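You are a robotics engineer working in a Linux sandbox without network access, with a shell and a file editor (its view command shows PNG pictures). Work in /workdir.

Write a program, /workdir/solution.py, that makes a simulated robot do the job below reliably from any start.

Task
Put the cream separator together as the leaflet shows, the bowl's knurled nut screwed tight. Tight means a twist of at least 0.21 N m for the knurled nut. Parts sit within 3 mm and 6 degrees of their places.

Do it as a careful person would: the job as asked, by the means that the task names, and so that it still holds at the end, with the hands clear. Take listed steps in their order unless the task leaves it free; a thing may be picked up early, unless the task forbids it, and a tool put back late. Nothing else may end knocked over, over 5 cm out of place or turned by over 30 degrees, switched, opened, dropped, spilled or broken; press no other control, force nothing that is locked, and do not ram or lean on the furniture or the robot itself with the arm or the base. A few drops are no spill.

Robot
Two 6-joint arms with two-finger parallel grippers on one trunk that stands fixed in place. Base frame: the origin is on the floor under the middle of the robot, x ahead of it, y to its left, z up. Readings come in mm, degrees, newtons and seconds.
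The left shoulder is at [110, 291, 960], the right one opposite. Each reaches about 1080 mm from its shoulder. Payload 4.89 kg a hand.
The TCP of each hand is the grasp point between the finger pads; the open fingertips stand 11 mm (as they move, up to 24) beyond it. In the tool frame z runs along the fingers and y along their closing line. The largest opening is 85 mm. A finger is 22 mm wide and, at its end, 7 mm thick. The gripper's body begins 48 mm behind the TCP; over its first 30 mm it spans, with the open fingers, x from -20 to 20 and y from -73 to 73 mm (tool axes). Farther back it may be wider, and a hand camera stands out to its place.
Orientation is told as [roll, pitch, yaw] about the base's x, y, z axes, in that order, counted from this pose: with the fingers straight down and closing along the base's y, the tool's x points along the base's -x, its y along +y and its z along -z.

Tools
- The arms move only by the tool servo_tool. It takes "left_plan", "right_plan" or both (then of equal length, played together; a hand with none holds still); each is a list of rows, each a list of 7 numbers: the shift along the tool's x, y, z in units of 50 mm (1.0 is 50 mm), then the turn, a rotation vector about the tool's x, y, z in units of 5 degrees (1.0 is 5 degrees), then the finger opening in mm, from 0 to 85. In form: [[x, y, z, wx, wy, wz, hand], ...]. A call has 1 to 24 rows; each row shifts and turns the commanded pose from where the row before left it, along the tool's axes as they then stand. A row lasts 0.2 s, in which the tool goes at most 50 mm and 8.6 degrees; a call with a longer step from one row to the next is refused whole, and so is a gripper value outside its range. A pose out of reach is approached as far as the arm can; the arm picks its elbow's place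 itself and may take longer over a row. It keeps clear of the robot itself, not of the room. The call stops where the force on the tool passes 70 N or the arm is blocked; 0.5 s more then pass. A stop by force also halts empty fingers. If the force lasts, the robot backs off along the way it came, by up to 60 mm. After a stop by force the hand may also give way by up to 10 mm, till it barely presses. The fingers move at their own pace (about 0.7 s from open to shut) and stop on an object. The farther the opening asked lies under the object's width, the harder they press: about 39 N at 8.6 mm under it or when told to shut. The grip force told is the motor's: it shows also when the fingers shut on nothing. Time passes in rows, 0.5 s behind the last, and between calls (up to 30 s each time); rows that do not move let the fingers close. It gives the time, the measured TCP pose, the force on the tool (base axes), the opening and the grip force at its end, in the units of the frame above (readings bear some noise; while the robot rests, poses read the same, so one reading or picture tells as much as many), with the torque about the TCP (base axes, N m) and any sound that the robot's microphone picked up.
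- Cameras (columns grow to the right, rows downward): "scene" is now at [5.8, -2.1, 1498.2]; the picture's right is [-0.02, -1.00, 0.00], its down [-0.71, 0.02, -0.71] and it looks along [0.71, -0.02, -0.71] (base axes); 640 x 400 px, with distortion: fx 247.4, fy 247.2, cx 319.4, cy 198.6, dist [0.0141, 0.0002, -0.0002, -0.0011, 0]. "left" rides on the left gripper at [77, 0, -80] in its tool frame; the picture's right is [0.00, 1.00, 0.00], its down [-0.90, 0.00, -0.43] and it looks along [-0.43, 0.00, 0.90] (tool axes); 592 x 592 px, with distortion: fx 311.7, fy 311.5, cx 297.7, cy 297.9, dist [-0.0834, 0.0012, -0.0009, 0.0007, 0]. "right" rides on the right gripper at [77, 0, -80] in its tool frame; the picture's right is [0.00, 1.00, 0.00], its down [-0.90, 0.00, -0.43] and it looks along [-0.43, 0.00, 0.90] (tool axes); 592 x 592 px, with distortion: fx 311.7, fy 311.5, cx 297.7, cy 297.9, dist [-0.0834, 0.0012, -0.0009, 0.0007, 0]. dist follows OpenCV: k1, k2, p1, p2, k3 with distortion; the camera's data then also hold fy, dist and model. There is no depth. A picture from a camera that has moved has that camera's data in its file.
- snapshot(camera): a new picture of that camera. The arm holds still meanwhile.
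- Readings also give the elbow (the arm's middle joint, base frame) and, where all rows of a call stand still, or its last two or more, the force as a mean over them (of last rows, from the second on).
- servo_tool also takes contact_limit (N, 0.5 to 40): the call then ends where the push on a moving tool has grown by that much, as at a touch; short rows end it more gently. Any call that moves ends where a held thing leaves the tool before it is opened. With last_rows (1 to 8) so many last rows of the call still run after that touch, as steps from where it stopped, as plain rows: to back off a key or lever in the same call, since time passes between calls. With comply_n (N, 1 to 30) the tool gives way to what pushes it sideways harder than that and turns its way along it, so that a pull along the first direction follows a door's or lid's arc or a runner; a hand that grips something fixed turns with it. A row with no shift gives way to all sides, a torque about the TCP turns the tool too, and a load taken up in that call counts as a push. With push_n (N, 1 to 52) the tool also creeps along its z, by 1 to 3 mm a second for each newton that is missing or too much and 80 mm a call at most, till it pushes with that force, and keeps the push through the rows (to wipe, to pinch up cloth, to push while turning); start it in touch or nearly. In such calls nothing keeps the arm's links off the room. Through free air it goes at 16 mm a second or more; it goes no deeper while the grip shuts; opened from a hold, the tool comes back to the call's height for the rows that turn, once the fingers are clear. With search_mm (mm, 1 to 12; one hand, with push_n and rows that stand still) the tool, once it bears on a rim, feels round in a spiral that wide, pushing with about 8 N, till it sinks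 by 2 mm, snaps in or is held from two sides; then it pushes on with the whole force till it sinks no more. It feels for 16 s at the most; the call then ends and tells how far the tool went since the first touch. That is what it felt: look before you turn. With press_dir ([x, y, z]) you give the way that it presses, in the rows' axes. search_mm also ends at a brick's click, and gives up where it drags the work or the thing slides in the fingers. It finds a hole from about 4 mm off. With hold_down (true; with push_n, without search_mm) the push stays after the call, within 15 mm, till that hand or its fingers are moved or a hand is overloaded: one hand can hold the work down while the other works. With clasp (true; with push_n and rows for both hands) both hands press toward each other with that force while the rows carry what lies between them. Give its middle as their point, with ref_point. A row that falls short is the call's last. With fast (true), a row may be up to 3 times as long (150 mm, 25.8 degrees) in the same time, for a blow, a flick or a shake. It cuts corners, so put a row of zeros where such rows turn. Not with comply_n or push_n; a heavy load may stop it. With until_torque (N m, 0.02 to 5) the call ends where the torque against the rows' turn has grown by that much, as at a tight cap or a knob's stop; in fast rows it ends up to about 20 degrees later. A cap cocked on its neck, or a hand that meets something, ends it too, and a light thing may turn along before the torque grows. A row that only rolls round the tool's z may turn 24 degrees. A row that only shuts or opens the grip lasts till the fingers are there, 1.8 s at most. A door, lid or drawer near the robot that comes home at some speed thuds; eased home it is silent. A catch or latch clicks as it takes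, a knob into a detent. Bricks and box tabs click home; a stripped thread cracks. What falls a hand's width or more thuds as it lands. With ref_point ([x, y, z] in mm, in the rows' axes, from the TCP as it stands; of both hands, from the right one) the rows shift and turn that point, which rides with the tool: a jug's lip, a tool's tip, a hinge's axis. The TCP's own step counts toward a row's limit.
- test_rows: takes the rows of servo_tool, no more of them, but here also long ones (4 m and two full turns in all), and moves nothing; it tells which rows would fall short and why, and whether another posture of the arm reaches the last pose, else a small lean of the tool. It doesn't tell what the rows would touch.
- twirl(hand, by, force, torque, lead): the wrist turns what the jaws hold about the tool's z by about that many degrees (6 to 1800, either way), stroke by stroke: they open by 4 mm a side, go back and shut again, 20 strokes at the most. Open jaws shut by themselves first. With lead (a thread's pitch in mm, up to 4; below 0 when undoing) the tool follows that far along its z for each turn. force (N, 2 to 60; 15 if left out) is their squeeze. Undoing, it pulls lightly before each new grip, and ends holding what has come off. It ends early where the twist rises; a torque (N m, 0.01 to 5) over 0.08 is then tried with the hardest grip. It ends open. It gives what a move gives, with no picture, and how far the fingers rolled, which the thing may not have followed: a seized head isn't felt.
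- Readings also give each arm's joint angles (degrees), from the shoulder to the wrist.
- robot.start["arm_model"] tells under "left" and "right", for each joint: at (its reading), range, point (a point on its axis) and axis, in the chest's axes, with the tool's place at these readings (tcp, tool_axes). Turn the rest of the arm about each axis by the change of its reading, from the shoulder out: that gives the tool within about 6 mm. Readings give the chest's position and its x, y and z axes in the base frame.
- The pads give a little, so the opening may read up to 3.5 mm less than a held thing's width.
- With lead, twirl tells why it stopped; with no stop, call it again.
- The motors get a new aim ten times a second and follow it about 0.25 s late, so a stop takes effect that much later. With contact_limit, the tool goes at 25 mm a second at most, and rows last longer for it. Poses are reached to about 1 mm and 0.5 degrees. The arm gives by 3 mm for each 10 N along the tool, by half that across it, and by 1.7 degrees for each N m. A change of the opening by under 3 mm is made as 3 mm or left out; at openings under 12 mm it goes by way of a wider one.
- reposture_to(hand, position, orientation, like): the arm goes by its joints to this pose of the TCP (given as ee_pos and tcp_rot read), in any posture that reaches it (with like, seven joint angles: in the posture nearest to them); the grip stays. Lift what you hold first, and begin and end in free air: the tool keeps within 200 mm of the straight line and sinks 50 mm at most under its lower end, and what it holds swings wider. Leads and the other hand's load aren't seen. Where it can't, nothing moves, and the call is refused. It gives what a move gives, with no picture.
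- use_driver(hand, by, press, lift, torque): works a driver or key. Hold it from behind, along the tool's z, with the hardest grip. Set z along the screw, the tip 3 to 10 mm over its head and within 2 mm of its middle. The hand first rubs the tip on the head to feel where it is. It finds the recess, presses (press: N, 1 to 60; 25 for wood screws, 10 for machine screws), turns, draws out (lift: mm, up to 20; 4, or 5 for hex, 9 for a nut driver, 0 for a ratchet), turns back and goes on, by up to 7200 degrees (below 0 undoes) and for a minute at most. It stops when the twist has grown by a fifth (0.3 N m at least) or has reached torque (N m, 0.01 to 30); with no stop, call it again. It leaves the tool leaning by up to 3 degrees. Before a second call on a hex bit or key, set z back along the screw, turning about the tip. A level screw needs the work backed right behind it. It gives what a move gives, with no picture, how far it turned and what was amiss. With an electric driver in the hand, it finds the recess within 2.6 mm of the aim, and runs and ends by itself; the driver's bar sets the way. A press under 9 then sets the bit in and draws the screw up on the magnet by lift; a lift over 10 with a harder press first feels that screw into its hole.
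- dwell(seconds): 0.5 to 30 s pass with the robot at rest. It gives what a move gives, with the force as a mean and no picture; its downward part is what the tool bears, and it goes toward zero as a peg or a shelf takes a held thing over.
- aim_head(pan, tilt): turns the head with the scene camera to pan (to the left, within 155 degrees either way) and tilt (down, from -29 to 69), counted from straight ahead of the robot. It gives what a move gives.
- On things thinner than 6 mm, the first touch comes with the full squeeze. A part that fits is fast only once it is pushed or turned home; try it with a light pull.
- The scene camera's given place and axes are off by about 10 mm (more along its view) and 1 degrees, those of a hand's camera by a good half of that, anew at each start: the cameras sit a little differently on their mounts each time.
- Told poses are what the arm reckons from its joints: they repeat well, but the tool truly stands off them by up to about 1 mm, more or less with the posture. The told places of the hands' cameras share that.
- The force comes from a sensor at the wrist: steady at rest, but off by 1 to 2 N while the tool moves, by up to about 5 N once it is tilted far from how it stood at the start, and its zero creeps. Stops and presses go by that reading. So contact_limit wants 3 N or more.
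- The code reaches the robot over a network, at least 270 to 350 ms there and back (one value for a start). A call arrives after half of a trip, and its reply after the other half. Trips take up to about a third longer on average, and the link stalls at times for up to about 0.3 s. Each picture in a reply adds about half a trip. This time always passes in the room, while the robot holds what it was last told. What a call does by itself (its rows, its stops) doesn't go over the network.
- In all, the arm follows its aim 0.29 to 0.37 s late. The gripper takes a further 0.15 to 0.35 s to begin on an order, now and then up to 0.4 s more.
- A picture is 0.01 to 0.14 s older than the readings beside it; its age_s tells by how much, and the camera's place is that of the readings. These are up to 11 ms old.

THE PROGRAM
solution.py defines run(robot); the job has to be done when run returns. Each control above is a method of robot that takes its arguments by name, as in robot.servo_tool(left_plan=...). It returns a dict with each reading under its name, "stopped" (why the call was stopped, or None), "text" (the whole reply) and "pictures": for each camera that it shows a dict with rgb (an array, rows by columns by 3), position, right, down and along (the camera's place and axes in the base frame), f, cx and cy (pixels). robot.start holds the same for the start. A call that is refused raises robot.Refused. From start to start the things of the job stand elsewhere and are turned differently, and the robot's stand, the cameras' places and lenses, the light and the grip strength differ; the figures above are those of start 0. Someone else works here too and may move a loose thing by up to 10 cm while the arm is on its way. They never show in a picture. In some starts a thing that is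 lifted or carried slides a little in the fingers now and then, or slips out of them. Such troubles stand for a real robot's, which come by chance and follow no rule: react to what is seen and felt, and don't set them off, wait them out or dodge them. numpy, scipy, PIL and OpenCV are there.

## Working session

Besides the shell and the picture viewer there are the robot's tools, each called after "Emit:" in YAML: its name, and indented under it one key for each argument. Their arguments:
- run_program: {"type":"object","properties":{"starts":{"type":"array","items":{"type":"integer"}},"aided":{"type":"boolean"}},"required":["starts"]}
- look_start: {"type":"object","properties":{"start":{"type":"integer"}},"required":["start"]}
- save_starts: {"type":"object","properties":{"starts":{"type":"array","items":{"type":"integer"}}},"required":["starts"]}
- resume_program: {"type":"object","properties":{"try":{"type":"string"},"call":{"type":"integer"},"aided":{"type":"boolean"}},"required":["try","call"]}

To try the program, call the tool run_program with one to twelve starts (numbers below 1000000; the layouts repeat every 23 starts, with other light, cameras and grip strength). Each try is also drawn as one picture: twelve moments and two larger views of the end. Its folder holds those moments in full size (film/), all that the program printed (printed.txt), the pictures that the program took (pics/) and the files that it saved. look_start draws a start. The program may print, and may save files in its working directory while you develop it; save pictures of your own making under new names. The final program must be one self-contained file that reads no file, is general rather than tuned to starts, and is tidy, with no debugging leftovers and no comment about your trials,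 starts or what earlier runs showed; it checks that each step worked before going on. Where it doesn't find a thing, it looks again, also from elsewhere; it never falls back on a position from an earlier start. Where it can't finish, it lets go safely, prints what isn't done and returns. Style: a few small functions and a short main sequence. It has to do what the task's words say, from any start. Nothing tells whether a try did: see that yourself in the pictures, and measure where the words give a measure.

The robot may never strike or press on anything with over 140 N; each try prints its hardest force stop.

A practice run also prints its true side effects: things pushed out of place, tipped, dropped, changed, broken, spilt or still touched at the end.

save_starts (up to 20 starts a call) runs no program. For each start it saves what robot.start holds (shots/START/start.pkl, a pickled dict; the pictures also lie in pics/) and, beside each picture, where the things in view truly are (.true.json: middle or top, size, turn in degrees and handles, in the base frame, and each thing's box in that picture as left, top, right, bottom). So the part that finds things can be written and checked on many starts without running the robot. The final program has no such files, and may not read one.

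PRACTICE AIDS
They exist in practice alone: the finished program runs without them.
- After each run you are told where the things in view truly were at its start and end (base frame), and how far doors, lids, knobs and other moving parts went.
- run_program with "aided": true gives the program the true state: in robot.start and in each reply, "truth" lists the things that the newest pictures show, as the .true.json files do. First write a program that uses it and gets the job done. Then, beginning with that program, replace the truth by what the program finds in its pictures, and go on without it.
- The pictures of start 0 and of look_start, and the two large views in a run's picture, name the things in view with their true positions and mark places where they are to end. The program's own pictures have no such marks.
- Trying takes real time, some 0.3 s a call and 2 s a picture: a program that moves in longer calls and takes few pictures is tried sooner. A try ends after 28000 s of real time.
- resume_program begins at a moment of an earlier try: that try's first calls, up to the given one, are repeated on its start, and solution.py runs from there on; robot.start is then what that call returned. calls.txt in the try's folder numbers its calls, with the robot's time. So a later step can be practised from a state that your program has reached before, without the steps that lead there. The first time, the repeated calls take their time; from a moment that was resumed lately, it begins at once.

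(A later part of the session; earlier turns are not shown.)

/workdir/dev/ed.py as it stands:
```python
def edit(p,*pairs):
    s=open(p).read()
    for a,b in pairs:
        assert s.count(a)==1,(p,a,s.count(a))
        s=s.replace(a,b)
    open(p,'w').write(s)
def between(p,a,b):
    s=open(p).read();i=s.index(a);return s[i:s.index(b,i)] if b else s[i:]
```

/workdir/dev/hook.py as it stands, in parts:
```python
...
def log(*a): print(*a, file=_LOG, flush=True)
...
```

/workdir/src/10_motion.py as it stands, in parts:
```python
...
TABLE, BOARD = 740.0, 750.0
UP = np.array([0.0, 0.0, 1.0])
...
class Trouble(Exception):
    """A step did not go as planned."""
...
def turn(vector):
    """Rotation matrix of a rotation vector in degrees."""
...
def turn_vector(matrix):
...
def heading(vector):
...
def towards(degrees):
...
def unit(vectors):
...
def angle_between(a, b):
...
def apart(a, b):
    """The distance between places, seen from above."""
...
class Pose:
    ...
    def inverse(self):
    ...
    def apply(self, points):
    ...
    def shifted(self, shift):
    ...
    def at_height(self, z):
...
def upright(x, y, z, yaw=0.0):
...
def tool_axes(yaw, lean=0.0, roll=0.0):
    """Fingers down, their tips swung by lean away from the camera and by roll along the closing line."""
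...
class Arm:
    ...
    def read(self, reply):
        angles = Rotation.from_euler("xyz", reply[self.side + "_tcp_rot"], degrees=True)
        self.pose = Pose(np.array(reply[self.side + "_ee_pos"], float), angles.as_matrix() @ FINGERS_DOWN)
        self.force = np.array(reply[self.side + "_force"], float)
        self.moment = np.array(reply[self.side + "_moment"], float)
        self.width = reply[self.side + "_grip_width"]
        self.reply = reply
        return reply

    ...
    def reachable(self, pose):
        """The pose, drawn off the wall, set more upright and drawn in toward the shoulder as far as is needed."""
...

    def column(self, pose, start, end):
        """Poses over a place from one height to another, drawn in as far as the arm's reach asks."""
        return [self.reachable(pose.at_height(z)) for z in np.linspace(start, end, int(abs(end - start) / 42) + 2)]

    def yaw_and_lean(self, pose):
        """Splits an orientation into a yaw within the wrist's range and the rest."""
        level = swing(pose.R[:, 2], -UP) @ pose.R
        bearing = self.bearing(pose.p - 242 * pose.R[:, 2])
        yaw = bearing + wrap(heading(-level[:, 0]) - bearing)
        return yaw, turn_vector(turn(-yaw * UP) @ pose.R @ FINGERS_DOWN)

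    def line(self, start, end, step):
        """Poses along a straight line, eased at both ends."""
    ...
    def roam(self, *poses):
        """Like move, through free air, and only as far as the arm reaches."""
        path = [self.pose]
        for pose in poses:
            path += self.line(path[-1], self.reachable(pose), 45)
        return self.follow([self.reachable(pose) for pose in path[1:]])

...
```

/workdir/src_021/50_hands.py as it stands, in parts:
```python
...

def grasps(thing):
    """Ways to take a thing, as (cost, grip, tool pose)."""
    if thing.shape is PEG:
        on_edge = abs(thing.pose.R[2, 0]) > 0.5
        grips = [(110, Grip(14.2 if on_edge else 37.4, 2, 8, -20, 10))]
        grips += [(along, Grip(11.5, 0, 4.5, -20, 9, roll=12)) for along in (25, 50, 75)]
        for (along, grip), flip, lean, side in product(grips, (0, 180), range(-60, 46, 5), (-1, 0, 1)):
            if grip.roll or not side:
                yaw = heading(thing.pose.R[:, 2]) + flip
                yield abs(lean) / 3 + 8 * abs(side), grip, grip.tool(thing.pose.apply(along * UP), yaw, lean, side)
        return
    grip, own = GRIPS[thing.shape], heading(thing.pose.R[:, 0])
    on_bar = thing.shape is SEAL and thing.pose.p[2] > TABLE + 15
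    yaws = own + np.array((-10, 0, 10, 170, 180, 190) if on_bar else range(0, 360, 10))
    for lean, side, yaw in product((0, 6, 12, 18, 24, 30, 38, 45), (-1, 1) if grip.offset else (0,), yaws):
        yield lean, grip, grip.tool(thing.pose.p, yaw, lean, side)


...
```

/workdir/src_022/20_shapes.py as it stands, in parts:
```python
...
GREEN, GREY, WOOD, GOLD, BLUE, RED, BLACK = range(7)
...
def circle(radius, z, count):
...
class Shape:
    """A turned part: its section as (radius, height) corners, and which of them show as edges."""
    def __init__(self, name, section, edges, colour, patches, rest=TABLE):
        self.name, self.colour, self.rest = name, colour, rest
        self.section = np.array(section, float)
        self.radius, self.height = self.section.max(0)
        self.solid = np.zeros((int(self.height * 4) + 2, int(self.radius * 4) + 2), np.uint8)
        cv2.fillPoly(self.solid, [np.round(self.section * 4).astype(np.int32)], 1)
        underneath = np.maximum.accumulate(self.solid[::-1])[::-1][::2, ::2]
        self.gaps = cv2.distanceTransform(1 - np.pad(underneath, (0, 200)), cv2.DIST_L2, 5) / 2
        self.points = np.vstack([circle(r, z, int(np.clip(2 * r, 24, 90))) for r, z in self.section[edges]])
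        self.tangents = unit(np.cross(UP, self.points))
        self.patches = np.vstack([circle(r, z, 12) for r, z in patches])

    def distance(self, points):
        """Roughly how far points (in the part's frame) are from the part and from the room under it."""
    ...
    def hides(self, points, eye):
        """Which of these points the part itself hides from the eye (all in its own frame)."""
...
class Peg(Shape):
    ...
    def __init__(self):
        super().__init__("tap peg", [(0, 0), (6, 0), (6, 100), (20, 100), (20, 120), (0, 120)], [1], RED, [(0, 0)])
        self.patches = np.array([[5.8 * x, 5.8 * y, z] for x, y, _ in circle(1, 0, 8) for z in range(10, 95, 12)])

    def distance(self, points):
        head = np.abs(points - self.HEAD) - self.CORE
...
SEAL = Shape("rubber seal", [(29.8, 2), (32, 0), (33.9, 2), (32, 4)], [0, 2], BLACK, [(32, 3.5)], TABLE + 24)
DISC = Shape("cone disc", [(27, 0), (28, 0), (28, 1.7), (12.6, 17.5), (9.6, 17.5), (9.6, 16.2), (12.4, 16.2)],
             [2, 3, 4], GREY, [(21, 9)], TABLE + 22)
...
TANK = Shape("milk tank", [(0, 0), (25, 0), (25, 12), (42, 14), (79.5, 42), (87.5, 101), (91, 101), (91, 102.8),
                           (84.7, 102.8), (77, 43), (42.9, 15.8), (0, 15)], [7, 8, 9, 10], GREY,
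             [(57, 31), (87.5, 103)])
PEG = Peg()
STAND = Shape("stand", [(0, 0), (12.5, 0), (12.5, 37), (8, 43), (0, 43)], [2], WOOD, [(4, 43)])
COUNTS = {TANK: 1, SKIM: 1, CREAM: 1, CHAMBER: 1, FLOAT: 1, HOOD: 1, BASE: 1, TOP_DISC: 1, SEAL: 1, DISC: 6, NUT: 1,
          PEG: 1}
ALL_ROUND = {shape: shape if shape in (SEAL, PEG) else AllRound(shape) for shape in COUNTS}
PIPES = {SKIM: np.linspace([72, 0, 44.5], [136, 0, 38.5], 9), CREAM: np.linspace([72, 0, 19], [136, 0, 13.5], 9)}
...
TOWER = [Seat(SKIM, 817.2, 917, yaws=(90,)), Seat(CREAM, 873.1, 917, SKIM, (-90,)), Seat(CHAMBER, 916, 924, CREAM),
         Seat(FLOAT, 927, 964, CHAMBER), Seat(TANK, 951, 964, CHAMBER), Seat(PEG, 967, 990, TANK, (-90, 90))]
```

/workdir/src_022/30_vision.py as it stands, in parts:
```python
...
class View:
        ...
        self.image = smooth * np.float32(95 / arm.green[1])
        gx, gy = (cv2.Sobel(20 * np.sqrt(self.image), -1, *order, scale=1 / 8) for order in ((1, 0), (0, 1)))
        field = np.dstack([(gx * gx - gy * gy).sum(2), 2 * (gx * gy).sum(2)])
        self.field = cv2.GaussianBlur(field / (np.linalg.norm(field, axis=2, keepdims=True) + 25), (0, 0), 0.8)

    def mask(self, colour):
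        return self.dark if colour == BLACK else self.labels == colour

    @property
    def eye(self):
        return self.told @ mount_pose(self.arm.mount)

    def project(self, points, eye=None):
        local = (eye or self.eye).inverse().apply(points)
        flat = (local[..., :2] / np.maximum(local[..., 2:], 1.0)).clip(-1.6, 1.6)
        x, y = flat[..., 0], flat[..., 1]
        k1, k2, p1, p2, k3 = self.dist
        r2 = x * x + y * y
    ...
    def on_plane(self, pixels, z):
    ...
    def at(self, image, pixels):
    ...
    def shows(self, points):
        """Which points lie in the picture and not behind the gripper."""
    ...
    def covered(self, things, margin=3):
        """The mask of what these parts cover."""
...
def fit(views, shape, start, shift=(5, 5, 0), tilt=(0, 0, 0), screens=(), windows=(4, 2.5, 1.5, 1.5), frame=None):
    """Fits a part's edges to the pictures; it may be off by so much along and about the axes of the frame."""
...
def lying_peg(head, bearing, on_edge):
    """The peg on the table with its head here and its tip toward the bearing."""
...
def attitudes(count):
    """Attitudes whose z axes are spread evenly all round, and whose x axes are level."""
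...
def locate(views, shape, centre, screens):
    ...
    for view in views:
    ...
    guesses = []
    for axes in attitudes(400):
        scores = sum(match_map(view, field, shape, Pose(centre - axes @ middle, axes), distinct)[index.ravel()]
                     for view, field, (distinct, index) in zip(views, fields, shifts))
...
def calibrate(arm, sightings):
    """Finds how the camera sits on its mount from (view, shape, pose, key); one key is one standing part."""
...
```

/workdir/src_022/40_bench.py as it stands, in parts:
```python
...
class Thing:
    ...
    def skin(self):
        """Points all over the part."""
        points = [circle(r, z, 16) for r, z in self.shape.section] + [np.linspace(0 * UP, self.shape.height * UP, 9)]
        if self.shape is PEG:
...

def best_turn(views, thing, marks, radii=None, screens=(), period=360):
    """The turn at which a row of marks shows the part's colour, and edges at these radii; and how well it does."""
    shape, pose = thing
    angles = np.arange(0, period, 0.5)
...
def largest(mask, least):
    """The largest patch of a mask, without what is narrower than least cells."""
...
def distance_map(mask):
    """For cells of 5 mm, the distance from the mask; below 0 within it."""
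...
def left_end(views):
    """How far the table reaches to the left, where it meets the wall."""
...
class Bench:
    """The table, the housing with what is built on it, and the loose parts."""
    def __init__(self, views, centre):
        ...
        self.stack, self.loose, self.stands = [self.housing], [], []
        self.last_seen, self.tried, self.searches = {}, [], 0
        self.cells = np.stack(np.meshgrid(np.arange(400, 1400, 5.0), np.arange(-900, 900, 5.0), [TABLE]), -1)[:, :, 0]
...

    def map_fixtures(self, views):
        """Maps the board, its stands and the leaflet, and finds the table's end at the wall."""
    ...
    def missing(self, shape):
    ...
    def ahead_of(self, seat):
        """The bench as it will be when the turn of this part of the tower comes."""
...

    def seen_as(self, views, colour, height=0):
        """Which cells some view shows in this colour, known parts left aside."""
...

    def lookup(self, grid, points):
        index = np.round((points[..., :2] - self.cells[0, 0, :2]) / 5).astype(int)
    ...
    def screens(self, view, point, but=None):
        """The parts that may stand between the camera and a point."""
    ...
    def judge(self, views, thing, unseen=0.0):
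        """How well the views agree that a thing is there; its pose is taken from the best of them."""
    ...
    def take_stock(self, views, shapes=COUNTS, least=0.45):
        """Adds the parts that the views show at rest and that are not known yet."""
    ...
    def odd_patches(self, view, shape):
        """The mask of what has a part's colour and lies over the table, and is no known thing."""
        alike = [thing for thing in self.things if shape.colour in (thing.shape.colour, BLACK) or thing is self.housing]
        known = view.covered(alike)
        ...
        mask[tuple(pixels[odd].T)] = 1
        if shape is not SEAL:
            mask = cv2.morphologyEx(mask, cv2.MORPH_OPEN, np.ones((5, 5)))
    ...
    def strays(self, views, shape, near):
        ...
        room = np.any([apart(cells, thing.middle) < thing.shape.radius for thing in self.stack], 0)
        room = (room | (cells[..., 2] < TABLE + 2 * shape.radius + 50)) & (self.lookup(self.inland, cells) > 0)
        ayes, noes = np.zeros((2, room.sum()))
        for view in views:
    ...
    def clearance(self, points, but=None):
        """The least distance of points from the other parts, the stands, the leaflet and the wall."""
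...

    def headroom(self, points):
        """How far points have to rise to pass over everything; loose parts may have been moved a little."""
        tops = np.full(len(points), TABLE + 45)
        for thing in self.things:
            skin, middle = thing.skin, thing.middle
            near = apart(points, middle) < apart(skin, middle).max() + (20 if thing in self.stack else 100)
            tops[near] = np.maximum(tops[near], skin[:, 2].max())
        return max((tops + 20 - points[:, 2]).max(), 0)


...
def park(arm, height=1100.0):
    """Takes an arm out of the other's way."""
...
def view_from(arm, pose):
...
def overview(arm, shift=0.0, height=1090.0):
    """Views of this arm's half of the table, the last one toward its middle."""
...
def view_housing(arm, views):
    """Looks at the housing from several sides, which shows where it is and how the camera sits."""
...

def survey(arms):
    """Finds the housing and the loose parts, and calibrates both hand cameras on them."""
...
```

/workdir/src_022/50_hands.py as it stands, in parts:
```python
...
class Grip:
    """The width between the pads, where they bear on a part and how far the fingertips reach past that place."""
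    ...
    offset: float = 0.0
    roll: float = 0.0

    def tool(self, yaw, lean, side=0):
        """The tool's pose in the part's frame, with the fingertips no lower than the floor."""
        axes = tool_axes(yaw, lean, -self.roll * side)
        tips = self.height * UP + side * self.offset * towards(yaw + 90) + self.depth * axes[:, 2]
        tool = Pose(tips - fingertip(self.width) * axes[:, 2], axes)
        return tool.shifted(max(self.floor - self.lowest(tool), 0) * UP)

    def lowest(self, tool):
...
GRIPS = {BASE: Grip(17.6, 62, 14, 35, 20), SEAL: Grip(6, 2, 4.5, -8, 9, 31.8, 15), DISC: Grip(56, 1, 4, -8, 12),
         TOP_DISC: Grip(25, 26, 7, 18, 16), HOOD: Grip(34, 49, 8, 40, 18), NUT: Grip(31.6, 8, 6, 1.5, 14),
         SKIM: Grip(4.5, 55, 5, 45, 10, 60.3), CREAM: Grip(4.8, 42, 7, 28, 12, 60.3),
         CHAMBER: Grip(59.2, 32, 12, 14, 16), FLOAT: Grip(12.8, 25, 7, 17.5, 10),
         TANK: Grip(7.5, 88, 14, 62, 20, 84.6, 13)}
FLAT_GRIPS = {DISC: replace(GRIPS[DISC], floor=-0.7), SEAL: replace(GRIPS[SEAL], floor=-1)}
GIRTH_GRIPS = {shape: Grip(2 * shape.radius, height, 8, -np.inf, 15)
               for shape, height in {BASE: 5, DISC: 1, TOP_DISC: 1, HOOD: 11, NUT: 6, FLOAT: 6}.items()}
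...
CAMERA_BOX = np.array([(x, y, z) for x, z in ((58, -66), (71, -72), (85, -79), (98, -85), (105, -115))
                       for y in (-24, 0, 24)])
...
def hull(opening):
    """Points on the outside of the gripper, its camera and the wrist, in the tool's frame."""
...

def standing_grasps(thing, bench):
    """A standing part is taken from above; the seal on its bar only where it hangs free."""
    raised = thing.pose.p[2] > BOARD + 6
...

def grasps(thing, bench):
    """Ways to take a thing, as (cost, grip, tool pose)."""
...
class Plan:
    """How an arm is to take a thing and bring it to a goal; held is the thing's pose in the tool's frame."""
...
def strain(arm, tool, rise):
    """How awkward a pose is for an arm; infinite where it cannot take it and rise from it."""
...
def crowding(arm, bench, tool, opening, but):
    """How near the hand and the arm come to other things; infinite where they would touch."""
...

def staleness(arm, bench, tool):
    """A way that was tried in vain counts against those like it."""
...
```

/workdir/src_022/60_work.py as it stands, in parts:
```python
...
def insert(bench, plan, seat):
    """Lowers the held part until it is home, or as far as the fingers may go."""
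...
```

```bash
cd /workdir && grep -h "^TRY" runs/023_start*/log.txt | cut -c1-190; grep -n -B12 -A3 "^TRY disc pre 61 ask 44 press 35" runs/023_start4/log.txt | sed -E 's/ M\[[^]]*\]//' | cut -c1-220
```

```text
TRY disc pre 61 ask 55.5 press 0 | z0 757.7 z3 758.5 F -0.2 -0.2 1.8 w 56.4 g 1.4 -> h 60 True True 56.1 [[880.0, 441.0, 749.0, 0]]
TRY disc pre 61 ask 55 press 8 | z0 757.4 z3 758.9 F 0.3 7.6 0.9 w 54.9 g 1.1 -> h 61 True True 54.9 [[880.0, 442.0, 808.0, 0]]
TRY disc pre 61 ask 54 press 8 | z0 757.4 z3 758.9 F 0.6 8.1 0.3 w 54.9 g 3.1 -> h 60 True True 54.9 [[880.0, 442.0, 808.0, 0]]
TRY disc pre 61 ask 55.5 press 20 | z0 757.4 z3 758.8 F 0.8 20.4 4.4 w 54.9 g 4.6 -> h 60 True True 54.9 [[880.0, 443.0, 807.0, 0]]
TRY disc pre 61 ask 54 press 20 | z0 757.3 z3 759.0 F -0.1 21.4 0.9 w 54.9 g 11.4 -> h 60 True True 54.9 [[881.0, 442.0, 808.0, 0]]
TRY disc pre 61 ask 44 press 20 | z0 757.4 z3 759.2 F 0.8 19.9 19.4 w 54.9 g 29.8 -> h 50 False False 54.9 [[881.0, 441.0, 796.0, 0]]
TRY disc pre 61 ask 56 press 12 | z0 757.5 z3 759.0 F -0.6 11.7 2.5 w 54.9 g 8.3 -> h 61 True True 54.9 [[879.0, 441.0, 808.0, 0]]
TRY disc pre 61 ask 50 press 8 | z0 757.2 z3 759.1 F -0.3 8.6 10.9 w 54.9 g 18.4 -> h 56 True True 54.9 [[877.0, 440.0, 802.0, 0]]
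TRY disc pre 61 ask 55 press 35 | z0 757.5 z3 758.7 F 0.7 30.7 35.7 w 54.9 g 12.6 -> h 22 False False 55.2 [[876.0, 440.0, 749.0, 0]]
TRY disc pre 61 ask 44 press 35 | z0 757.5 z3 758.9 F -0.4 33.4 34.6 w 54.9 g 31.3 -> h 42 False False 54.9 [[875.0, 440.0, 789.0, 0]]
TRY seal pre 16 ask 0 press 8 | z0 769.1 z3 769.1 F 0.5 7.9 6.8 w 6.3 g 31.2 -> h 57 True False 6.3 [[879.0, 305.0, 822.0, 14]]
TRY seal pre 16 ask 0 press 15 | z0 772.8 z3 772.8 F -0.6 14.3 13.2 w 6.3 g 31.0 -> h 53 True True 6.3 [[876.0, 311.0, 804.0, 1]]
TRY disc pre 61 ask 55.5 press 20 | z0 758.7 z3 760.0 F 0.6 22.4 22.0 w 56.0 g 14.2 -> h 50 False False 56.0 [[798.0, -290.0, 798.0, 0]]
TRY disc pre 61 ask 54 press 20 | z0 758.6 z3 759.9 F 0.4 19.8 21.6 w 56.0 g 19.1 -> h 51 False False 49.6 [[788.0, -253.0, 749.0, 0]]
TRY disc pre 61 ask 50 press 8 | z0 758.5 z3 760.2 F 0.4 8.1 8.2 w 56.0 g 18.7 -> h 24 False False 48.0 [[785.0, -248.0, 749.0, 0]]
TRY disc pre 61 ask 55 press 35 | z0 758.8 z3 759.8 F -0.1 33.2 36.4 w 56.8 g 12.9 -> h 12 False False 55.2 [[786.0, -247.0, 749.0, 0]]
TRY disc pre 61 ask 44 press 35 | z0 758.6 z3 760.0 F 0.3 36.1 37.2 w 56.0 g 32.7 -> h 42 False False 56.0 [[785.0, -247.0, 790.0, 0]]
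TRY disc pre 61 ask 55.5 press 0 | z0 758.5 z3 759.7 F 0.1 0.1 2.6 w 55.6 g 0.9 -> h 60 True True 55.6 [[800.0, 401.0, 807.0, 0]]
TRY disc pre 61 ask 55 press 8 | z0 758.4 z3 759.9 F 0.6 6.2 8.6 w 55.6 g 29.5 -> h 28 False False 54.7 [[800.0, 401.0, 749.0, 0]]
TRY disc pre 61 ask 54 press 8 | z0 758.7 z3 759.8 F 1.8 8.3 8.7 w 55.6 g 2.6 -> h 16 False False 54.0 [[800.0, 400.0, 749.0, 0]]
TRY disc pre 61 ask 55.5 press 20 | z0 758.6 z3 759.9 F -0.2 20.5 21.2 w 55.3 g 13.5 -> h 51 False False 54.7 [[799.0, 400.0, 798.0, 0]]
TRY disc pre 61 ask 54 press 20 | z0 758.6 z3 760.0 F -0.4 18.1 23.0 w 55.3 g 16.7 -> h 12 False False 54.4 [[799.0, 398.0, 749.0, 0]]
TRY disc pre 61 ask 44 press 20 | z0 758.5 z3 760.0 F 1.0 15.5 22.2 w 54.7 g 30.9 -> h 51 False False 54.7 [[799.0, 398.0, 798.0, 0]]
TRY disc pre 61 ask 56 press 12 | z0 758.5 z3 759.2 F -0.4 9.4 11.5 w 57.2 g 3.6 -> h 55 True True 55.6 [[799.0, 397.0, 749.0, 0]]
TRY disc pre 61 ask 50 press 8 | z0 758.5 z3 760.1 F 0.5 8.7 10.3 w 54.7 g 17.4 -> h 57 True True 54.7 [[798.0, 397.0, 803.0, 0]]
TRY disc pre 61 ask 55 press 35 | z0 758.6 z3 759.7 F 1.0 31.7 36.8 w 56.0 g 17.3 -> h 12 False False 54.7 [[799.0, 396.0, 749.0, 0]]
TRY disc pre 61 ask 44 press 35 | z0 758.5 z3 759.8 F 1.0 31.4 37.0 w 54.7 g 29.2 -> h 43 False False 54.7 [[798.0, 397.0, 790.0, 0]]
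TRY seal pre 16 ask 0 press 0 | z0 768.0 z3 768.0 F -2.1 -2.1 -2.5 w 0.0 g 25.9 -> h 60 True True 0.0 [[880.0, 481.0, 742.0, 0]]
TRY seal pre 16 ask 0 press 8 | z0 768.0 z3 767.5 F 0.0 7.3 4.7 w 0.0 g 26.0 -> h 56 True True 0.0 [[880.0, 482.0, 742.0, 0]]
TRY seal pre 16 ask 4 press 5 | z0 768.1 z3 767.8 F -0.4 2.9 3.2 w 5.2 g 1.3 -> h 58 True True 4.9 [[880.0, 482.0, 742.0, 0]]
TRY seal pre 16 ask 0 press 15 | z0 767.5 z3 767.6 F -0.7 12.7 14.3 w 0.0 g 25.5 -> h 52 False False 0.0 [[881.0, 482.0, 742.0, 0]]
236-  #174 servo l t398.1 [798.8, 396.9, 811.1] [0.0, 0.3, -1.9] F[-0.4, 0.8, 1.1] w68.8 g0.0   
237-  #175 servo l t401.0 [798.5, 396.8, 804.7] [-0.1, -0.1, -1.9] F[-0.1, 0.6, 2.1] w85.1 g0.1   
238-  #176 snap left
239-spot cone disc [798.99 396.93 740.  ] [ 0.22 -0.03  0.  ] 0.86 0.67 1.0
240-  #177 servo l t403.6 [798.5, 396.8, 804.8] [-0.1, -0.1, -1.9] F[-0.1, 0.5, 1.9] w61.2 g0.0   
241-  #178 servo l t406.6 [798.9, 396.7, 763.5] [-0.1, -0.1, -1.9] F[0.3, 1.3, 0.8] w61.2 g0.1 {'contact_limit': 5}  
242-  #179 servo l t408.9 [798.8, 396.4, 758.5] [0.0, -0.1, -1.9] F[0.0, 0.6, 2.6] w61.2 g0.0 {'contact_limit': 3} stopped in row 7 (left hand): the force on the tool changed by as much as was asked; the commanded pose n
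243-  #180 servo l t410.5 [798.8, 396.5, 758.5] [0.0, -0.1, -1.9] F[0.2, 0.4, 1.8] w61.2 g0.0   
244-  #181 servo l t413.3 [799.4, 396.4, 756.7] [0.0, -0.1, -1.7] F[-9.8, 0.5, 32.2] w66.1 g13.0 {'push_n': 35}  
245-  #182 servo l t414.9 [799.5, 395.8, 759.8] [0.0, -0.1, -1.7] F[-7.6, -2.4, 37.8] w54.7 g29.2   
246-  #183 servo l t418.3 [798.6, 396.8, 801.4] [0.0, -0.1, -1.7] F[-0.4, 0.5, 0.8] w54.7 g27.0   
247-  #184 snap left
248:TRY disc pre 61 ask 44 press 35 | z0 758.5 z3 759.8 F 1.0 31.4 37.0 w 54.7 g 29.2 -> h 43 False False 54.7 [[798.0, 397.0, 790.0, 0]]
249-  #185 servo l t420.9 [798.6, 396.8, 801.4] [0.0, -0.1, -1.7] F[-0.4, 0.3, 1.2] w68.0 g0.0   
250-  #186 servo l t422.4 [798.9, 396.7, 841.5] [0.0, -0.1, -1.7] F[0.2, 1.1, 1.3] w68.0 g0.1   
251-plan rubber seal left 0 9.999999999999986 [15.  0.  0.] -> 9.999999999999993 [15.  0.  0.] [880. 480. 740.] 0 cost 19 6
```

```bash
cd /workdir && grep -n -A32 "^plan rubber seal" runs/023_start4/log.txt | sed -E 's/ M\[[^]]*\]//' | cut -c1-170; grep -B12 "^TRY seal pre 16 ask 0 press 8" runs/023_start11/log.txt | sed -E 's/ M\[[^]]*\]//' | cut -c1-170
```

```text
251:plan rubber seal left 0 9.999999999999986 [15.  0.  0.] -> 9.999999999999993 [15.  0.  0.] [880. 480. 740.] 0 cost 19 6
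252-  #187 servo l t426.8 [819.9, 152.2, 822.0] [15.0, 0.1, 10.1] F[-0.5, 0.6, 1.0] w84.8 g0.0   
253-  #188 snap left
254-spot rubber seal [813.04 190.12 764.  ] [0.06 1.17 0.  ] 0.74 1.0 1.0
255-  #189 servo l t429.8 [820.0, 152.4, 822.1] [15.0, 0.1, 10.1] F[-0.6, 0.5, 1.1] w15.1 g0.1   
256-  #190 servo l t433.2 [819.4, 153.6, 784.1] [15.0, 0.1, 10.1] F[0.7, 1.2, 0.5] w15.1 g0.1 {'contact_limit': 5}  
257-  #191 servo l t435.4 [819.5, 153.8, 784.2] [15.0, 0.1, 10.1] F[0.4, 1.3, 0.7] w6.5 g30.7   
258-  #192 servo l t437.8 [819.5, 154.0, 814.6] [15.0, 0.1, 10.1] F[0.0, 1.1, 0.1] w5.9 g30.7   
259-  #193 snap left
260-hold rubber seal [-0.24 -1.53  5.75] [9.16 3.18 1.69] 0.84 1.0 0.78
261-  #194 servo l t443.3 [887.5, 445.3, 784.6] [15.0, 0.1, 10.1] F[-0.5, 1.2, 0.8] w5.9 g30.8   
262-  #195 snap left
263-hold rubber seal [-0.03 -0.08  0.11] [ 9.54  3.54 -1.26] 0.77 1.0 0.78
264-  #196 servo l t447.9 [886.6, 445.1, 765.1] [15.0, 0.1, 10.1] F[-0.2, 1.1, 1.7] w5.9 g30.5 {'contact_limit': 3} stopped in row 15 (left hand): the force on the tool c
265-  #197 servo l t449.9 [886.7, 445.4, 766.4] [15.0, 0.0, 10.1] F[-0.5, 1.6, 3.3] w14.8 g0.1   
266-  #198 servo l t451.3 [886.8, 445.2, 772.6] [15.0, 0.1, 10.1] F[-0.8, 0.1, 0.4] w14.8 g0.2   
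267-  #199 servo l t453.4 [886.8, 445.1, 802.4] [15.0, -0.1, 10.1] F[-0.7, 0.8, -0.2] w85.1 g0.1   
268-  #200 servo l t454.9 [886.8, 445.1, 802.4] [15.0, -0.1, 10.1] F[-0.9, 1.0, -0.4] w85.1 g0.1   
269-=== laid state at call 200
270-  #201 servo l t458.4 [877.8, 461.2, 809.7] [0.3, 0.2, 4.2] F[-0.4, -0.1, 1.8] w85.1 g0.1   
271-  #202 snap left
272-spot rubber seal [879.95 481.18 740.  ] [-0.05  1.18  0.  ] 0.71 1.0 1.0
273-  #203 servo l t461.5 [877.7, 461.1, 809.7] [0.3, 0.2, 4.2] F[-0.1, -0.3, 1.6] w15.7 g0.0   
274-  #204 servo l t465.3 [877.5, 460.1, 768.0] [-0.4, -0.1, 4.2] F[0.3, 0.9, 2.6] w15.7 g0.0 {'contact_limit': 5}  
275-  #205 servo l t467.9 [877.4, 459.9, 768.2] [0.2, -0.2, 4.2] F[0.2, 0.5, 1.5] w15.7 g0.1 {'contact_limit': 8}  
276-  #206 servo l t470.3 [877.5, 460.2, 768.3] [0.2, 0.3, 4.1] F[0.5, 0.7, 2.1] w15.7 g0.1 {'contact_limit': 8}  
277-  #207 servo l t472.5 [877.8, 461.3, 767.9] [-0.4, 0.3, 4.6] F[0.3, 1.4, 4.0] w15.7 g0.1 {'contact_limit': 8}  
278-  #208 servo l t474.2 [877.7, 458.9, 768.0] [-0.4, 0.4, 4.6] F[0.4, 1.3, 2.7] w15.7 g0.0 {'contact_limit': 3} stopped in row 4 (left hand): the force on the tool chan
279-  #209 servo l t475.7 [877.7, 458.9, 768.0] [-0.4, 0.4, 4.6] F[0.3, 0.9, 1.9] w15.7 g0.1   
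280-  #210 servo l t478.0 [877.6, 458.9, 768.0] [-0.5, -0.1, 4.6] F[0.9, 1.1, 1.5] w0.0 g25.9   
281-  #211 servo l t481.3 [877.7, 457.6, 827.7] [-0.5, -0.1, 4.6] F[0.1, 0.3, 1.3] w0.0 g26.0   
282-  #212 servo l t484.1 [877.8, 457.5, 828.2] [-0.4, 0.0, 4.6] F[0.5, -0.1, 1.6] w0.0 g25.7   
283-  #213 snap left
  #222 servo l t497.7 [891.4, 350.8, 816.2] [-2.2, 18.4, -7.2] F[-0.3, 0.2, 0.5] w15.9 g0.2   
  #223 servo l t500.6 [892.5, 350.5, 774.8] [-2.2, 18.4, -7.2] F[-0.7, 0.1, 0.7] w15.6 g0.1 {'contact_limit': 5}  
  #224 servo l t501.9 [891.1, 350.5, 774.0] [-2.2, 17.9, -7.2] F[0.2, 0.3, 0.5] w15.9 g0.1 {'contact_limit': 8}  
  #225 servo l t503.2 [891.2, 350.5, 774.3] [-2.2, 17.9, -7.2] F[0.0, 0.5, 0.6] w15.9 g0.0 {'contact_limit': 8}  
  #226 servo l t504.5 [892.4, 351.6, 775.4] [-2.2, 18.4, -7.2] F[-0.1, -0.3, 0.4] w15.9 g0.1 {'contact_limit': 8}  
  #227 servo l t507.3 [892.1, 350.7, 769.1] [-2.2, 18.4, -7.2] F[0.4, 0.4, 1.1] w15.9 g0.0 {'contact_limit': 3} stopped in row 10 (left hand): the force on the tool chang
  #228 servo l t508.9 [892.1, 350.7, 769.1] [-2.2, 18.4, -7.2] F[-0.1, 0.6, 0.9] w15.9 g0.2   
  #229 servo l t510.6 [891.9, 350.7, 769.1] [-2.1, 18.2, -7.2] F[2.8, 0.0, 8.3] w15.6 g0.1 {'push_n': 8}  
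  #230 servo l t513.1 [891.6, 351.1, 769.1] [-1.9, 18.5, -7.2] F[2.8, 0.0, 7.2] w6.3 g31.2   
  #231 servo l t516.4 [890.9, 351.0, 825.7] [-2.0, 18.6, -7.2] F[-0.3, 0.6, -0.5] w6.3 g31.7   
  #232 servo l t517.7 [888.9, 334.4, 840.3] [-2.2, 18.1, -7.4] F[-0.5, 0.4, -0.5] w6.3 g31.0   
  #233 snap left
TRY seal pre 16 ask 0 press 8 | z0 769.1 z3 769.1 F 0.5 7.9 6.8 w 6.3 g 31.2 -> h 57 True False 6.3 [[879.0, 305.0, 822.0, 14]]
```

```bash
cd /workdir && grep -H "^put tap peg\|^sits tap peg" runs/021_start*/log.txt runs/022_start{13,22}/log.txt | sed 's/runs\///; s/\/log.txt//' | cut -c1-150 | head -50; grep -n "^put tap peg" runs/022_start22/log.txt | head -2
```

```text
021_start1:put tap peg [750.07 101.44 966.94] over seat -0.1 short -4 [ 1.  -1.3  1.4]
021_start1:sits tap peg [-0.    0.41 -0.28] [-0.17  0.26 -0.85] -0.8 0.69 0.57 1.0
021_start12:put tap peg [801.59 -98.8  967.82] over seat 0.8 short -4 [-3.   2.4  3.4]
021_start12:sits tap peg [-0.01  0.57  0.56] [0.13 0.49 0.55] 0.6 0.69 0.55 0.99
021_start2:put tap peg [750.05 -47.24 966.73] over seat -0.3 short -4 [2.5 1.5 2.4]
021_start2:sits tap peg [-0.12  0.47 -0.44] [-0.29 -0.07 -0.24] -0.2 0.7 0.55 0.99
021_start3:put tap peg [798.52 -51.08 966.65] over seat -0.5 short -4 [-0.7  0.4  0.4]
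021_start3:sits tap peg [-0.3  -0.49 -0.67] [-0.17 -0.47 -0.07] -0.1 0.68 0.6 1.0
021_start5:put tap peg [750.98 -50.5  967.58] over seat 0.5 short -4 [ 3.4 -1.6  0.3]
021_start5:sits tap peg [-0.15 -0.22  0.82] [0.3  0.48 0.57] 0.6 0.73 0.65 1.0
021_start7:put tap peg [801.14  50.12 967.18] over seat 0.1 short -4 [-1.8 -0.9 -3.3]
021_start7:sits tap peg [-0.13  0.03 -0.32] [-0.33  0.03 -0.95] -1.0 0.68 0.6 1.0
021_start8:put tap peg [750.87 -98.75 967.46] over seat 0.4 short -4 [-0.3 -1.2  1.1]
021_start8:sits tap peg [-0.06  0.84  0.35] [-0.24  0.37  0.5 ] 0.5 0.68 0.57 0.99
022_start13:put tap peg [748.78  48.63 970.23] over seat 3.2 short -4 [-1.6 -0.2  2. ]
022_start13:put tap peg [751.34  49.76 969.95] over seat 3.0 short -4 [-2.9 -0.2  2.2]
022_start13:put tap peg [748.63  50.27 970.38] over seat 3.4 short -4 [-1.7 -1.7  3. ]
022_start13:put tap peg [752.55  50.19 970.33] over seat 3.2 short -4 [-1.8  0.3  2.6]
022_start13:put tap peg [749.39  48.1  963.86] over seat -3.1 short -4 [-1.8 -0.4  2.1]
022_start13:sits tap peg [0.9  0.28 1.51] [ 0.02 -2.26 -0.21] 0.09 0.0 1.0
022_start13:sits tap peg [ 1.9  -0.02 -0.02] [-0.29 -1.37  0.33] 0.07 0.0 1.0
022_start13:sits tap peg [ 0.96 -0.57  1.29] [-0.48 -0.48  0.84] 0.08 0.0 1.0
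022_start13:put tap peg [749.04  48.79 962.44] over seat -4.6 short -4 [-0.4 -1.5  1.7]
022_start13:sits tap peg [0.12 0.23 0.31] [ 0.19 -0.45 -0.59] 0.19 0.0 1.0
022_start13:sits tap peg [ 0.23 -0.19  0.02] [-0.01 -0.27 -1.91] 0.14 0.0 1.0
022_start13:sits tap peg [ 0.21 -0.2   0.01] [-0.02 -0.25 -1.93] 0.1 0.0 1.0
022_start13:put tap peg [749.96  49.   962.31] over seat -4.7 short -4 [-1.4 -0.3  1.8]
022_start13:sits tap peg [0.23 0.33 1.18] [ 0.07 -0.07 -0.03] 0.21 0.0 1.0
022_start13:sits tap peg [ 0.14 -0.05  1.41] [-0.08 -0.27 -0.21] 0.13 0.0 1.0
022_start13:sits tap peg [0.25 0.11 1.17] [ 0.21 -0.11  0.68] 0.13 0.0 1.0
022_start13:put tap peg [749.69  48.8  962.4 ] over seat -4.6 short -4 [ 0.   0.7 -0.7]
022_start13:sits tap peg [-0.14  0.51 -2.48] [-0.11 -0.36 -0.17] 0.1 0.0 1.0
022_start13:sits tap peg [-0.41  0.12 -0.16] [-0.02  0.01 -0.25] 0.05 0.0 1.0
022_start13:sits tap peg [-0.53 -0.2  -0.43] [-0.34  0.25  0.47] 0.09 0.0 1.0
022_start22:put tap peg [749.79   0.06 966.72] over seat -0.2 short -4 [-0.7  0.5  2.3]
022_start22:sits tap peg [0.89 0.06 8.91] [-0.15 -0.8   0.61] 0.62 0.68 1.0
022_start22:sits tap peg [-0.35 -0.17 -0.29] [-0.23 -0.   -0.16] 0.7 0.5 1.0
582:put tap peg [749.79   0.06 966.72] over seat -0.2 short -4 [-0.7  0.5  2.3]
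```

```bash
cd /workdir && python3 - <<'EOF'
import sys; sys.path.insert(0,'dev')
from ed import *
p='src/10_motion.py'
edit(p,
(between(p,'    def column(self','    def yaw_and_lean'),
'''    def column(self, pose, start, end):
        """Poses over a place from one height to another, drawn in as far as the arm's reach asks."""
        way = self.line(pose.at_height(start), pose.at_height(end), 42) if abs(end - start) > 15 else []
        return [self.reachable(other) for other in [pose.at_height(start)] + way]

'''),
('''            path += self.line(path[-1], self.reachable(pose), 45)
''','''            path += self.line(path[-1], pose, 45)
'''),
('''        self.force = np.array(reply[self.side + "_force"], float)
        self.moment = np.array(reply[self.side + "_moment"], float)
''','''        self.force = np.array(reply[self.side + "_force"], float) #DBG
'''))

p='src/20_shapes.py'
edit(p,
('''        self.patches = np.vstack([circle(r, z, 12) for r, z in patches])
''','''        self.patches = np.vstack([circle(r, z, 12) for r, z in patches])
        self.skin = np.vstack([circle(r, z, 16) for r, z in section] + [np.linspace(0 * UP, self.height * UP, 9)])
'''),
('''for z in range(10, 95, 12)])
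''','''for z in range(10, 95, 12)])
        self.skin = np.vstack([self.skin[-9:], self.HEAD + np.array(list(product((-19, 19), (-7, 7), (-10, 10))))])
'''),
('''STAND = Shape("stand", [(0, 0), (12.5, 0), (12.5, 37), (8, 43), (0, 43)], [2], WOOD, [(4, 43)])
''','''STAND = Shape("stand", [(0, 0), (12.5, 0), (12.5, 37), (8, 43), (0, 43)], [2], WOOD, [(4, 43)])
BAR = Shape("piece of the seal's bar", [(0, 0), (11, 0), (11, 24), (0, 24)], [2], WOOD, [(4, 24)])
'''))

p='src/30_vision.py'
edit(p,
('''    for axes in attitudes(400):
''','''    for axes in attitudes(400)[:200 if shape is SEAL else None]:
'''))

p='src/40_bench.py'
edit(p,
(between(p,'''        points = [circle(r, z, 16) for r, z in self.shape.section]''','\n\ndef best_turn'),
'''        return self.pose.apply(np.vstack([self.shape.skin, PIPES.get(self.shape, np.zeros((0, 3)))]))
'''),
('self.last_seen, self.tried, self.searches = {}, [], 0','self.last_seen, self.tried, self.used, self.searches = {}, [], [], 0'),
(between(p,'    def map_fixtures','    @property\n    def things'),
'''    def map_board(self):
        """Maps the board and its three rows of three stands from the parts that rest on them."""
        places = np.array([thing.pose.p for thing in self.loose if thing.shape.rest > TABLE])
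        steps = [heading(b - a) for a, b in product(places, places) if abs(apart(a, b) - 85) < 5]
        if not steps:
            raise Trouble("the board with the discs is not to be seen")
        axes = turn(np.degrees(np.angle(np.exp(4j * np.radians(steps)).sum())) / 4 * UP)
        board = Pose(axes @ ((places @ axes).min(0) + (places @ axes).max(0)) / 2, axes).at_height(TABLE)
        self.to_board = np.abs(board.inverse().apply(self.cells)[..., :2]).max(-1) - 125
        self.stands = [Thing(BAR, board @ upright(x, 0, 0)) for x in range(55, 116, 15)]
        self.stands += [Thing(STAND, board @ upright(x, y, 0)) for x, y in product((-85, 0, 85), repeat=2) if y or x < 85]

    def map_leaflet(self, views):
        """Maps the part of the table that the leaflet stands on and hides."""
        tall = self.seen_as(views, GREY) & ~self.seen_as(views, GREEN)
        self.to_leaflet = distance_map(largest(tall & (self.to_board > 10) & (self.inland > 15), 9))

'''),
(between(p,'    def seen_as(self','    def lookup'),
'''    def seen_as(self, views, colour):
        """Which cells some view shows in this colour, known parts left aside."""
        return np.any([view.shows(self.cells) & view.at(view.mask(colour) & ~view.covered(self.things),
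                                                        view.project(self.cells)) for view in views], 0)

'''),
(between(p,'''        alike = [thing for thing in self.things if shape.colour''','''        if shape is not SEAL:'''),
'''        alike = [thing for thing in self.things if shape.colour in (thing.shape.colour, BLACK)]
        known = view.covered(alike) | view.covered([self.housing])
        known &= ~view.covered([thing for thing in self.stack if thing.shape is TANK and shape is PEG], -8)
        pixels = np.r_[np.argwhere(view.mask(shape.colour) & ~known), [(0, 0)]]
        ground = view.on_plane(pixels[:, ::-1], TABLE)
        odd = (self.lookup(self.inland, ground) > 0) & view.shows(ground)
        odd &= self.lookup(self.to_leaflet, ground) > (10 if shape.colour == GREY else -25)
        mask = np.zeros(known.shape, np.uint8)
        mask[tuple(pixels[odd].T)] = 1
'''),
('''        room = (room | (cells[..., 2] < TABLE + 2 * shape.radius + 50)) & (self.lookup(self.inland, cells) > 0)
''','''        room |= cells[..., 2] < TABLE + 2 * shape.radius + 50
        room &= np.minimum(self.lookup(self.inland, cells), self.lookup(self.to_leaflet, cells)) > 0
'''),
(between(p,'    def headroom','\n\n# ----'),
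'''    def headroom(self, points):
        """How far points may sink and still pass over everything; loose parts may have been moved a little."""
        tops = np.full(len(points), TABLE + 45)
        for thing in self.things:
            skin, middle = thing.skin, thing.middle
            near = apart(points, middle) < apart(skin, middle).max() + (20 if thing in self.stack else 100)
            tops[near] = np.maximum(tops[near], skin[:, 2].max())
        return (points[:, 2] - tops).min() - 20
'''),
(between(p,'def survey(arms):',None),
'''def calibrate_on_parts(arm, bench, views):
    """Finds how the arm's camera sits from all the standing parts that it saw; returns the housing's place."""
    sightings = [(view, thing, fit([view], *thing, (5, 5, 1), screens=bench.screens(view, thing.pose.p, thing)))
                 for thing in bench.things for view in views if view.arm is arm and thing.shape is not PEG]
    return calibrate(arm, [(view, thing.shape, seen.pose, thing) for view, thing, seen in sightings if seen.worth > 0.6])


def survey(arms):
    """Finds the housing, the loose parts and the fixtures, and calibrates both hand cameras on them."""
    wide, close = [], []
    park(arms[1])
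    arms[0].left_limit = left_end([view_from(arms[0], Pose(np.array([630, 320, 1090.0]), tool_axes(0)))]) - 50
    for arm in arms:
        wide += overview(arm)
        views, centre = view_housing(arm, wide)
        close += views
        park(arm)
    bench = Bench(wide + close, centre)
    bench.take_stock(wide + close[::4])
    bench.housing.pose = upright(*np.mean([calibrate_on_parts(arm, bench, wide + close) for arm in arms], 0), TABLE)
    for thing in bench.loose:
        bench.judge(wide + close, thing)
    bench.take_stock(wide + close[::4])
    for arm, shift in product(arms, (50, -50)):
        if any(bench.missing(shape) for shape in COUNTS if shape.rest > TABLE):
            bench.take_stock(overview(arm, shift))
            park(arm)
    bench.map_board()
    bench.map_leaflet(wide + close)
    bench.left_end = left_end(wide + close)
    arms[0].left_limit = bench.left_end - 30
    log('left end', bench.left_end) #DBG
    return bench
'''))
EOF
grep -n "WOOD" src/*.py
```

```text
src/20_shapes.py:5:GREEN, GREY, WOOD, GOLD, BLUE, RED, BLACK = range(7)
src/20_shapes.py:134:STAND = Shape("stand", [(0, 0), (12.5, 0), (12.5, 37), (8, 43), (0, 43)], [2], WOOD, [(4, 43)])
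src/20_shapes.py:135:BAR = Shape("piece of the seal's bar", [(0, 0), (11, 0), (11, 24), (0, 24)], [2], WOOD, [(4, 24)])
```

```bash
cd /workdir && python3 - <<'EOF'
import sys; sys.path.insert(0,'dev')
from ed import *
p='src/50_hands.py'
edit(p,
('''    roll: float = 0.0

''','''    roll: float = 0.0
    press: float = 0.0

'''),
('''        tips = self.height * UP + side * self.offset * towards(yaw + 90) + self.depth * axes[:, 2]
''','''        tips = self.height * UP + side * self.offset * towards(yaw + 90) + self.depth * axes[:, 2]
        if self.press and lean:
            tips += 8 * towards(yaw)
'''),
('''FLAT_GRIPS = {DISC: replace(GRIPS[DISC], floor=-0.7), SEAL: replace(GRIPS[SEAL], floor=-1)}
''','''FLAT_GRIPS = {DISC: Grip(56, 1, 1, 2, 6, press=25), SEAL: Grip(6, 2, 1, 2, 10, 31.8, press=10)}
'''),
(between(p,'def standing_grasps','def grasps'),
'''def standing_grasps(thing):
    """A standing part is taken from above; a thin one that lies flat, with the very tips of the fingers."""
    flat = thing.shape in FLAT_GRIPS and thing.pose.p[2] < BOARD + 4
    grip, leans = (FLAT_GRIPS[thing.shape], (0, 10, 20)) if flat else (GRIPS[thing.shape], (0, 6, 12, 18, 24, 30, 38, 45))
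    for lean, side, yaw in product(leans, (-1, 1) if grip.offset else (0,), range(0, 360, 10)):
        yield lean * (4 if flat else 1), grip, thing.pose @ grip.tool(yaw, lean, side)


'''),
('def grasps(thing, bench):','def grasps(thing):'),
('standing_grasps(thing, bench)\n','standing_grasps(thing)\n'),
(between(p,'def staleness',None),
'''def rises_clear(arm, bench, tool, load, but):
    """Whether the hand gets past the tower when it rises from here, though the arm has to draw it in."""
    top = max(thing.skin[:, 2].max() for thing in bench.stack) + 80
    return all(bench.clearance(pose.apply(load), but) > 8 for pose in arm.column(tool, tool.p[2] + 60, top)
               if apart(pose.p, tool.p) > 3)


def hindrance(plan, bench, pose):
    """How much other things are in the way of a plan's hand when the thing has this pose."""
    tool, opening = plan.tool(pose), plan.grip.width + plan.grip.play
    cost = crowding(plan.arm, bench, tool, opening, plan.thing)
    load = np.vstack([hull(opening), Thing(plan.thing.shape, plan.held).skin])
    return cost if cost == np.inf or rises_clear(plan.arm, bench, tool, load, plan.thing) else np.inf


def staleness(arm, bench, tool):
    """A way that was tried in vain counts against those like it."""
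    return 15 * sum(other is arm and np.linalg.norm(turn_vector(axes.T @ tool.R)) < 25 for other, axes in bench.tried)


def plan_move(arms, bench, thing, goals, rise=45):
    """The easiest way to take a thing and to bring it down from rise mm above one of goals(grip, held)."""
    def ending(goal):
        askew = 0 if thing.shape is PEG else angle_between(goal.R[:, 2], UP)
        return askew + strain(arm, goal @ held.inverse(), rise)

    lift = 45 if thing.middle[2] < TABLE + 70 else rise
    ways = [(cost + strain(arm, tool, lift), arm, grip, tool) for cost, grip, tool in grasps(thing) for arm in arms]
    best = Plan(None, thing, None, None, None, np.inf)
    for cost, arm, grip, tool in sorted(ways, key=lambda way: way[0]):
        if cost >= best.cost:
            break
        held = tool.inverse() @ thing.pose
        ends = sorted(((ending(goal), goal) for goal in goals(grip, held)), key=lambda end: end[0])
        for index, (extra, goal) in enumerate(ends[:6]):
            plan = Plan(arm, thing, grip, held, goal, cost + extra + staleness(arm, bench, tool))
            if plan.cost >= best.cost:
                break
            taking = taking if index else hindrance(plan, bench, thing.pose)
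            plan.cost += taking
            if plan.cost < best.cost and apart(goal.p, bench.housing.pose.p) > 50:
                plan.cost += hindrance(plan, bench, goal)
            best = min(best, plan, key=lambda some: some.cost)
    return best if best.arm else None


def plan_seating(arms, bench, thing, seat):
    """A plan that brings a thing to its seat, held from above and so that the camera sees it."""
    def goals(grip, held):
        least, most = (0.48, 0.83) if thing.shape is PEG else (-0.3, 0.72)
        fits = least < -held.R[0, 2] < most and held.R[2, 2] < 0 and not (thing.shape is PEG and grip.roll)
        return bench.goals(seat) if fits else []
    return plan_move(arms, bench, thing, goals, seat.entry + 12 - seat.height)


def resting_places(bench, thing):
    """Poses for a thing on free parts of the table, the roomiest and handiest first."""
    poses = []
    for x, y, yaw in product(range(640, 900, 40), range(-520, 560, 40), range(0, 360, 30)):
        if thing.shape is PEG:
            pose = lying_peg(np.array([x, y]), yaw, abs(thing.pose.R[2, 0]) > 0.5)
        elif yaw == 0 or thing.shape in PIPES:
            pose = upright(x, y, TABLE, yaw)
        else:
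            continue
        skin = Thing(thing.shape, pose).skin
        room = min(bench.clearance(skin), bench.lookup(bench.inland, skin).min(),
                   apart(pose.p, bench.housing.pose.p) - 170, *(apart(pose.p, place) - 90 for place in bench.used))
        if room > 15:
            poses.append((apart(pose.p, thing.pose.p) / 10 - min(room, 70 if thing.fallen else 45), pose))
    return [pose for _, pose in sorted(poses, key=lambda pair: pair[0])]


def lowered(shape, axes, gap):
    """The pose of a part in this attitude with its middle over the origin and its lowest point gap mm high."""
    tipped = Thing(shape, Pose(0 * UP, axes))
    return tipped.pose.shifted((gap - tipped.skin[:, 2].min()) * UP - tipped.middle * [1, 1, 0])


def ways_down(thing, place, held):
    """The poses in which a thing so held may be put down at a place: upright, or else askew, to fall upright."""
    shape, fingers, poses = thing.shape, held.R[2], []
    if shape is PEG:
        return [place]
    tilts = {max(angle_between(fingers, -UP) - lean, 0) for lean in (range(30, 71, 10) if thing.fallen else (90,))}
    for tilt in (tilt for tilt in tilts if tilt < 0.78 * heading([0.42 * shape.height, shape.radius])):
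        pose = lowered(shape, turn(tilt * unit(np.cross(fingers, -UP))), 8 * (tilt > 0))
        lift = max(12 - (pose @ held.inverse()).apply(CAMERA_BOX)[:, 2].min(), 0)
        yaws = range(0, 1 if shape in PIPES else 360, 20) if lift < 22 * (tilt > 0) + 1 else ()
        poses += [place @ upright(0, 0, lift, yaw) @ pose for yaw in yaws]
    return poses


def handy_places(arms, bench, thing, seat):
    """A few places, well apart, from which a thing at rest could be taken to its seat."""
    later, places = bench.ahead_of(seat) if seat in TOWER else bench, []
    for place in resting_places(bench, thing)[:120]:
        if len(places) < 5 and all(apart(place.p, other.p) > 80 for other in places):
            onward = plan_seating(arms, later, Thing(thing.shape, place), seat)
            if onward and onward.cost < 45:
                places.append(place)
                yield place


def plan_shift(arms, bench, thing, seat):
    """A plan that lays a thing where it can be taken for its seat; failing that, where it can be turned over."""
    def setting_down(room, thing, place):
        return plan_move(arms, room, thing, lambda grip, held: ways_down(thing, place, held))

    others, places = copy(bench), []
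    others.loose, others.tried = [other for other in bench.loose if other is not thing], []
    for place in handy_places(arms, others, thing, seat):
        if plan := setting_down(bench, thing, place):
            return plan
        places.append(place)
    for place in places if thing.fallen else ():
        poses = [place @ upright(0, 0, 0, yaw) @ lowered(thing.shape, thing.pose.R, 1) for yaw in range(0, 360, 30)]
        if plan := setting_down(others, Thing(thing.shape, poses[0]), place) and plan_move(arms, bench, thing, lambda *_: poses):
            return plan
    return None
'''))
EOF
```

```text
(no output)
```

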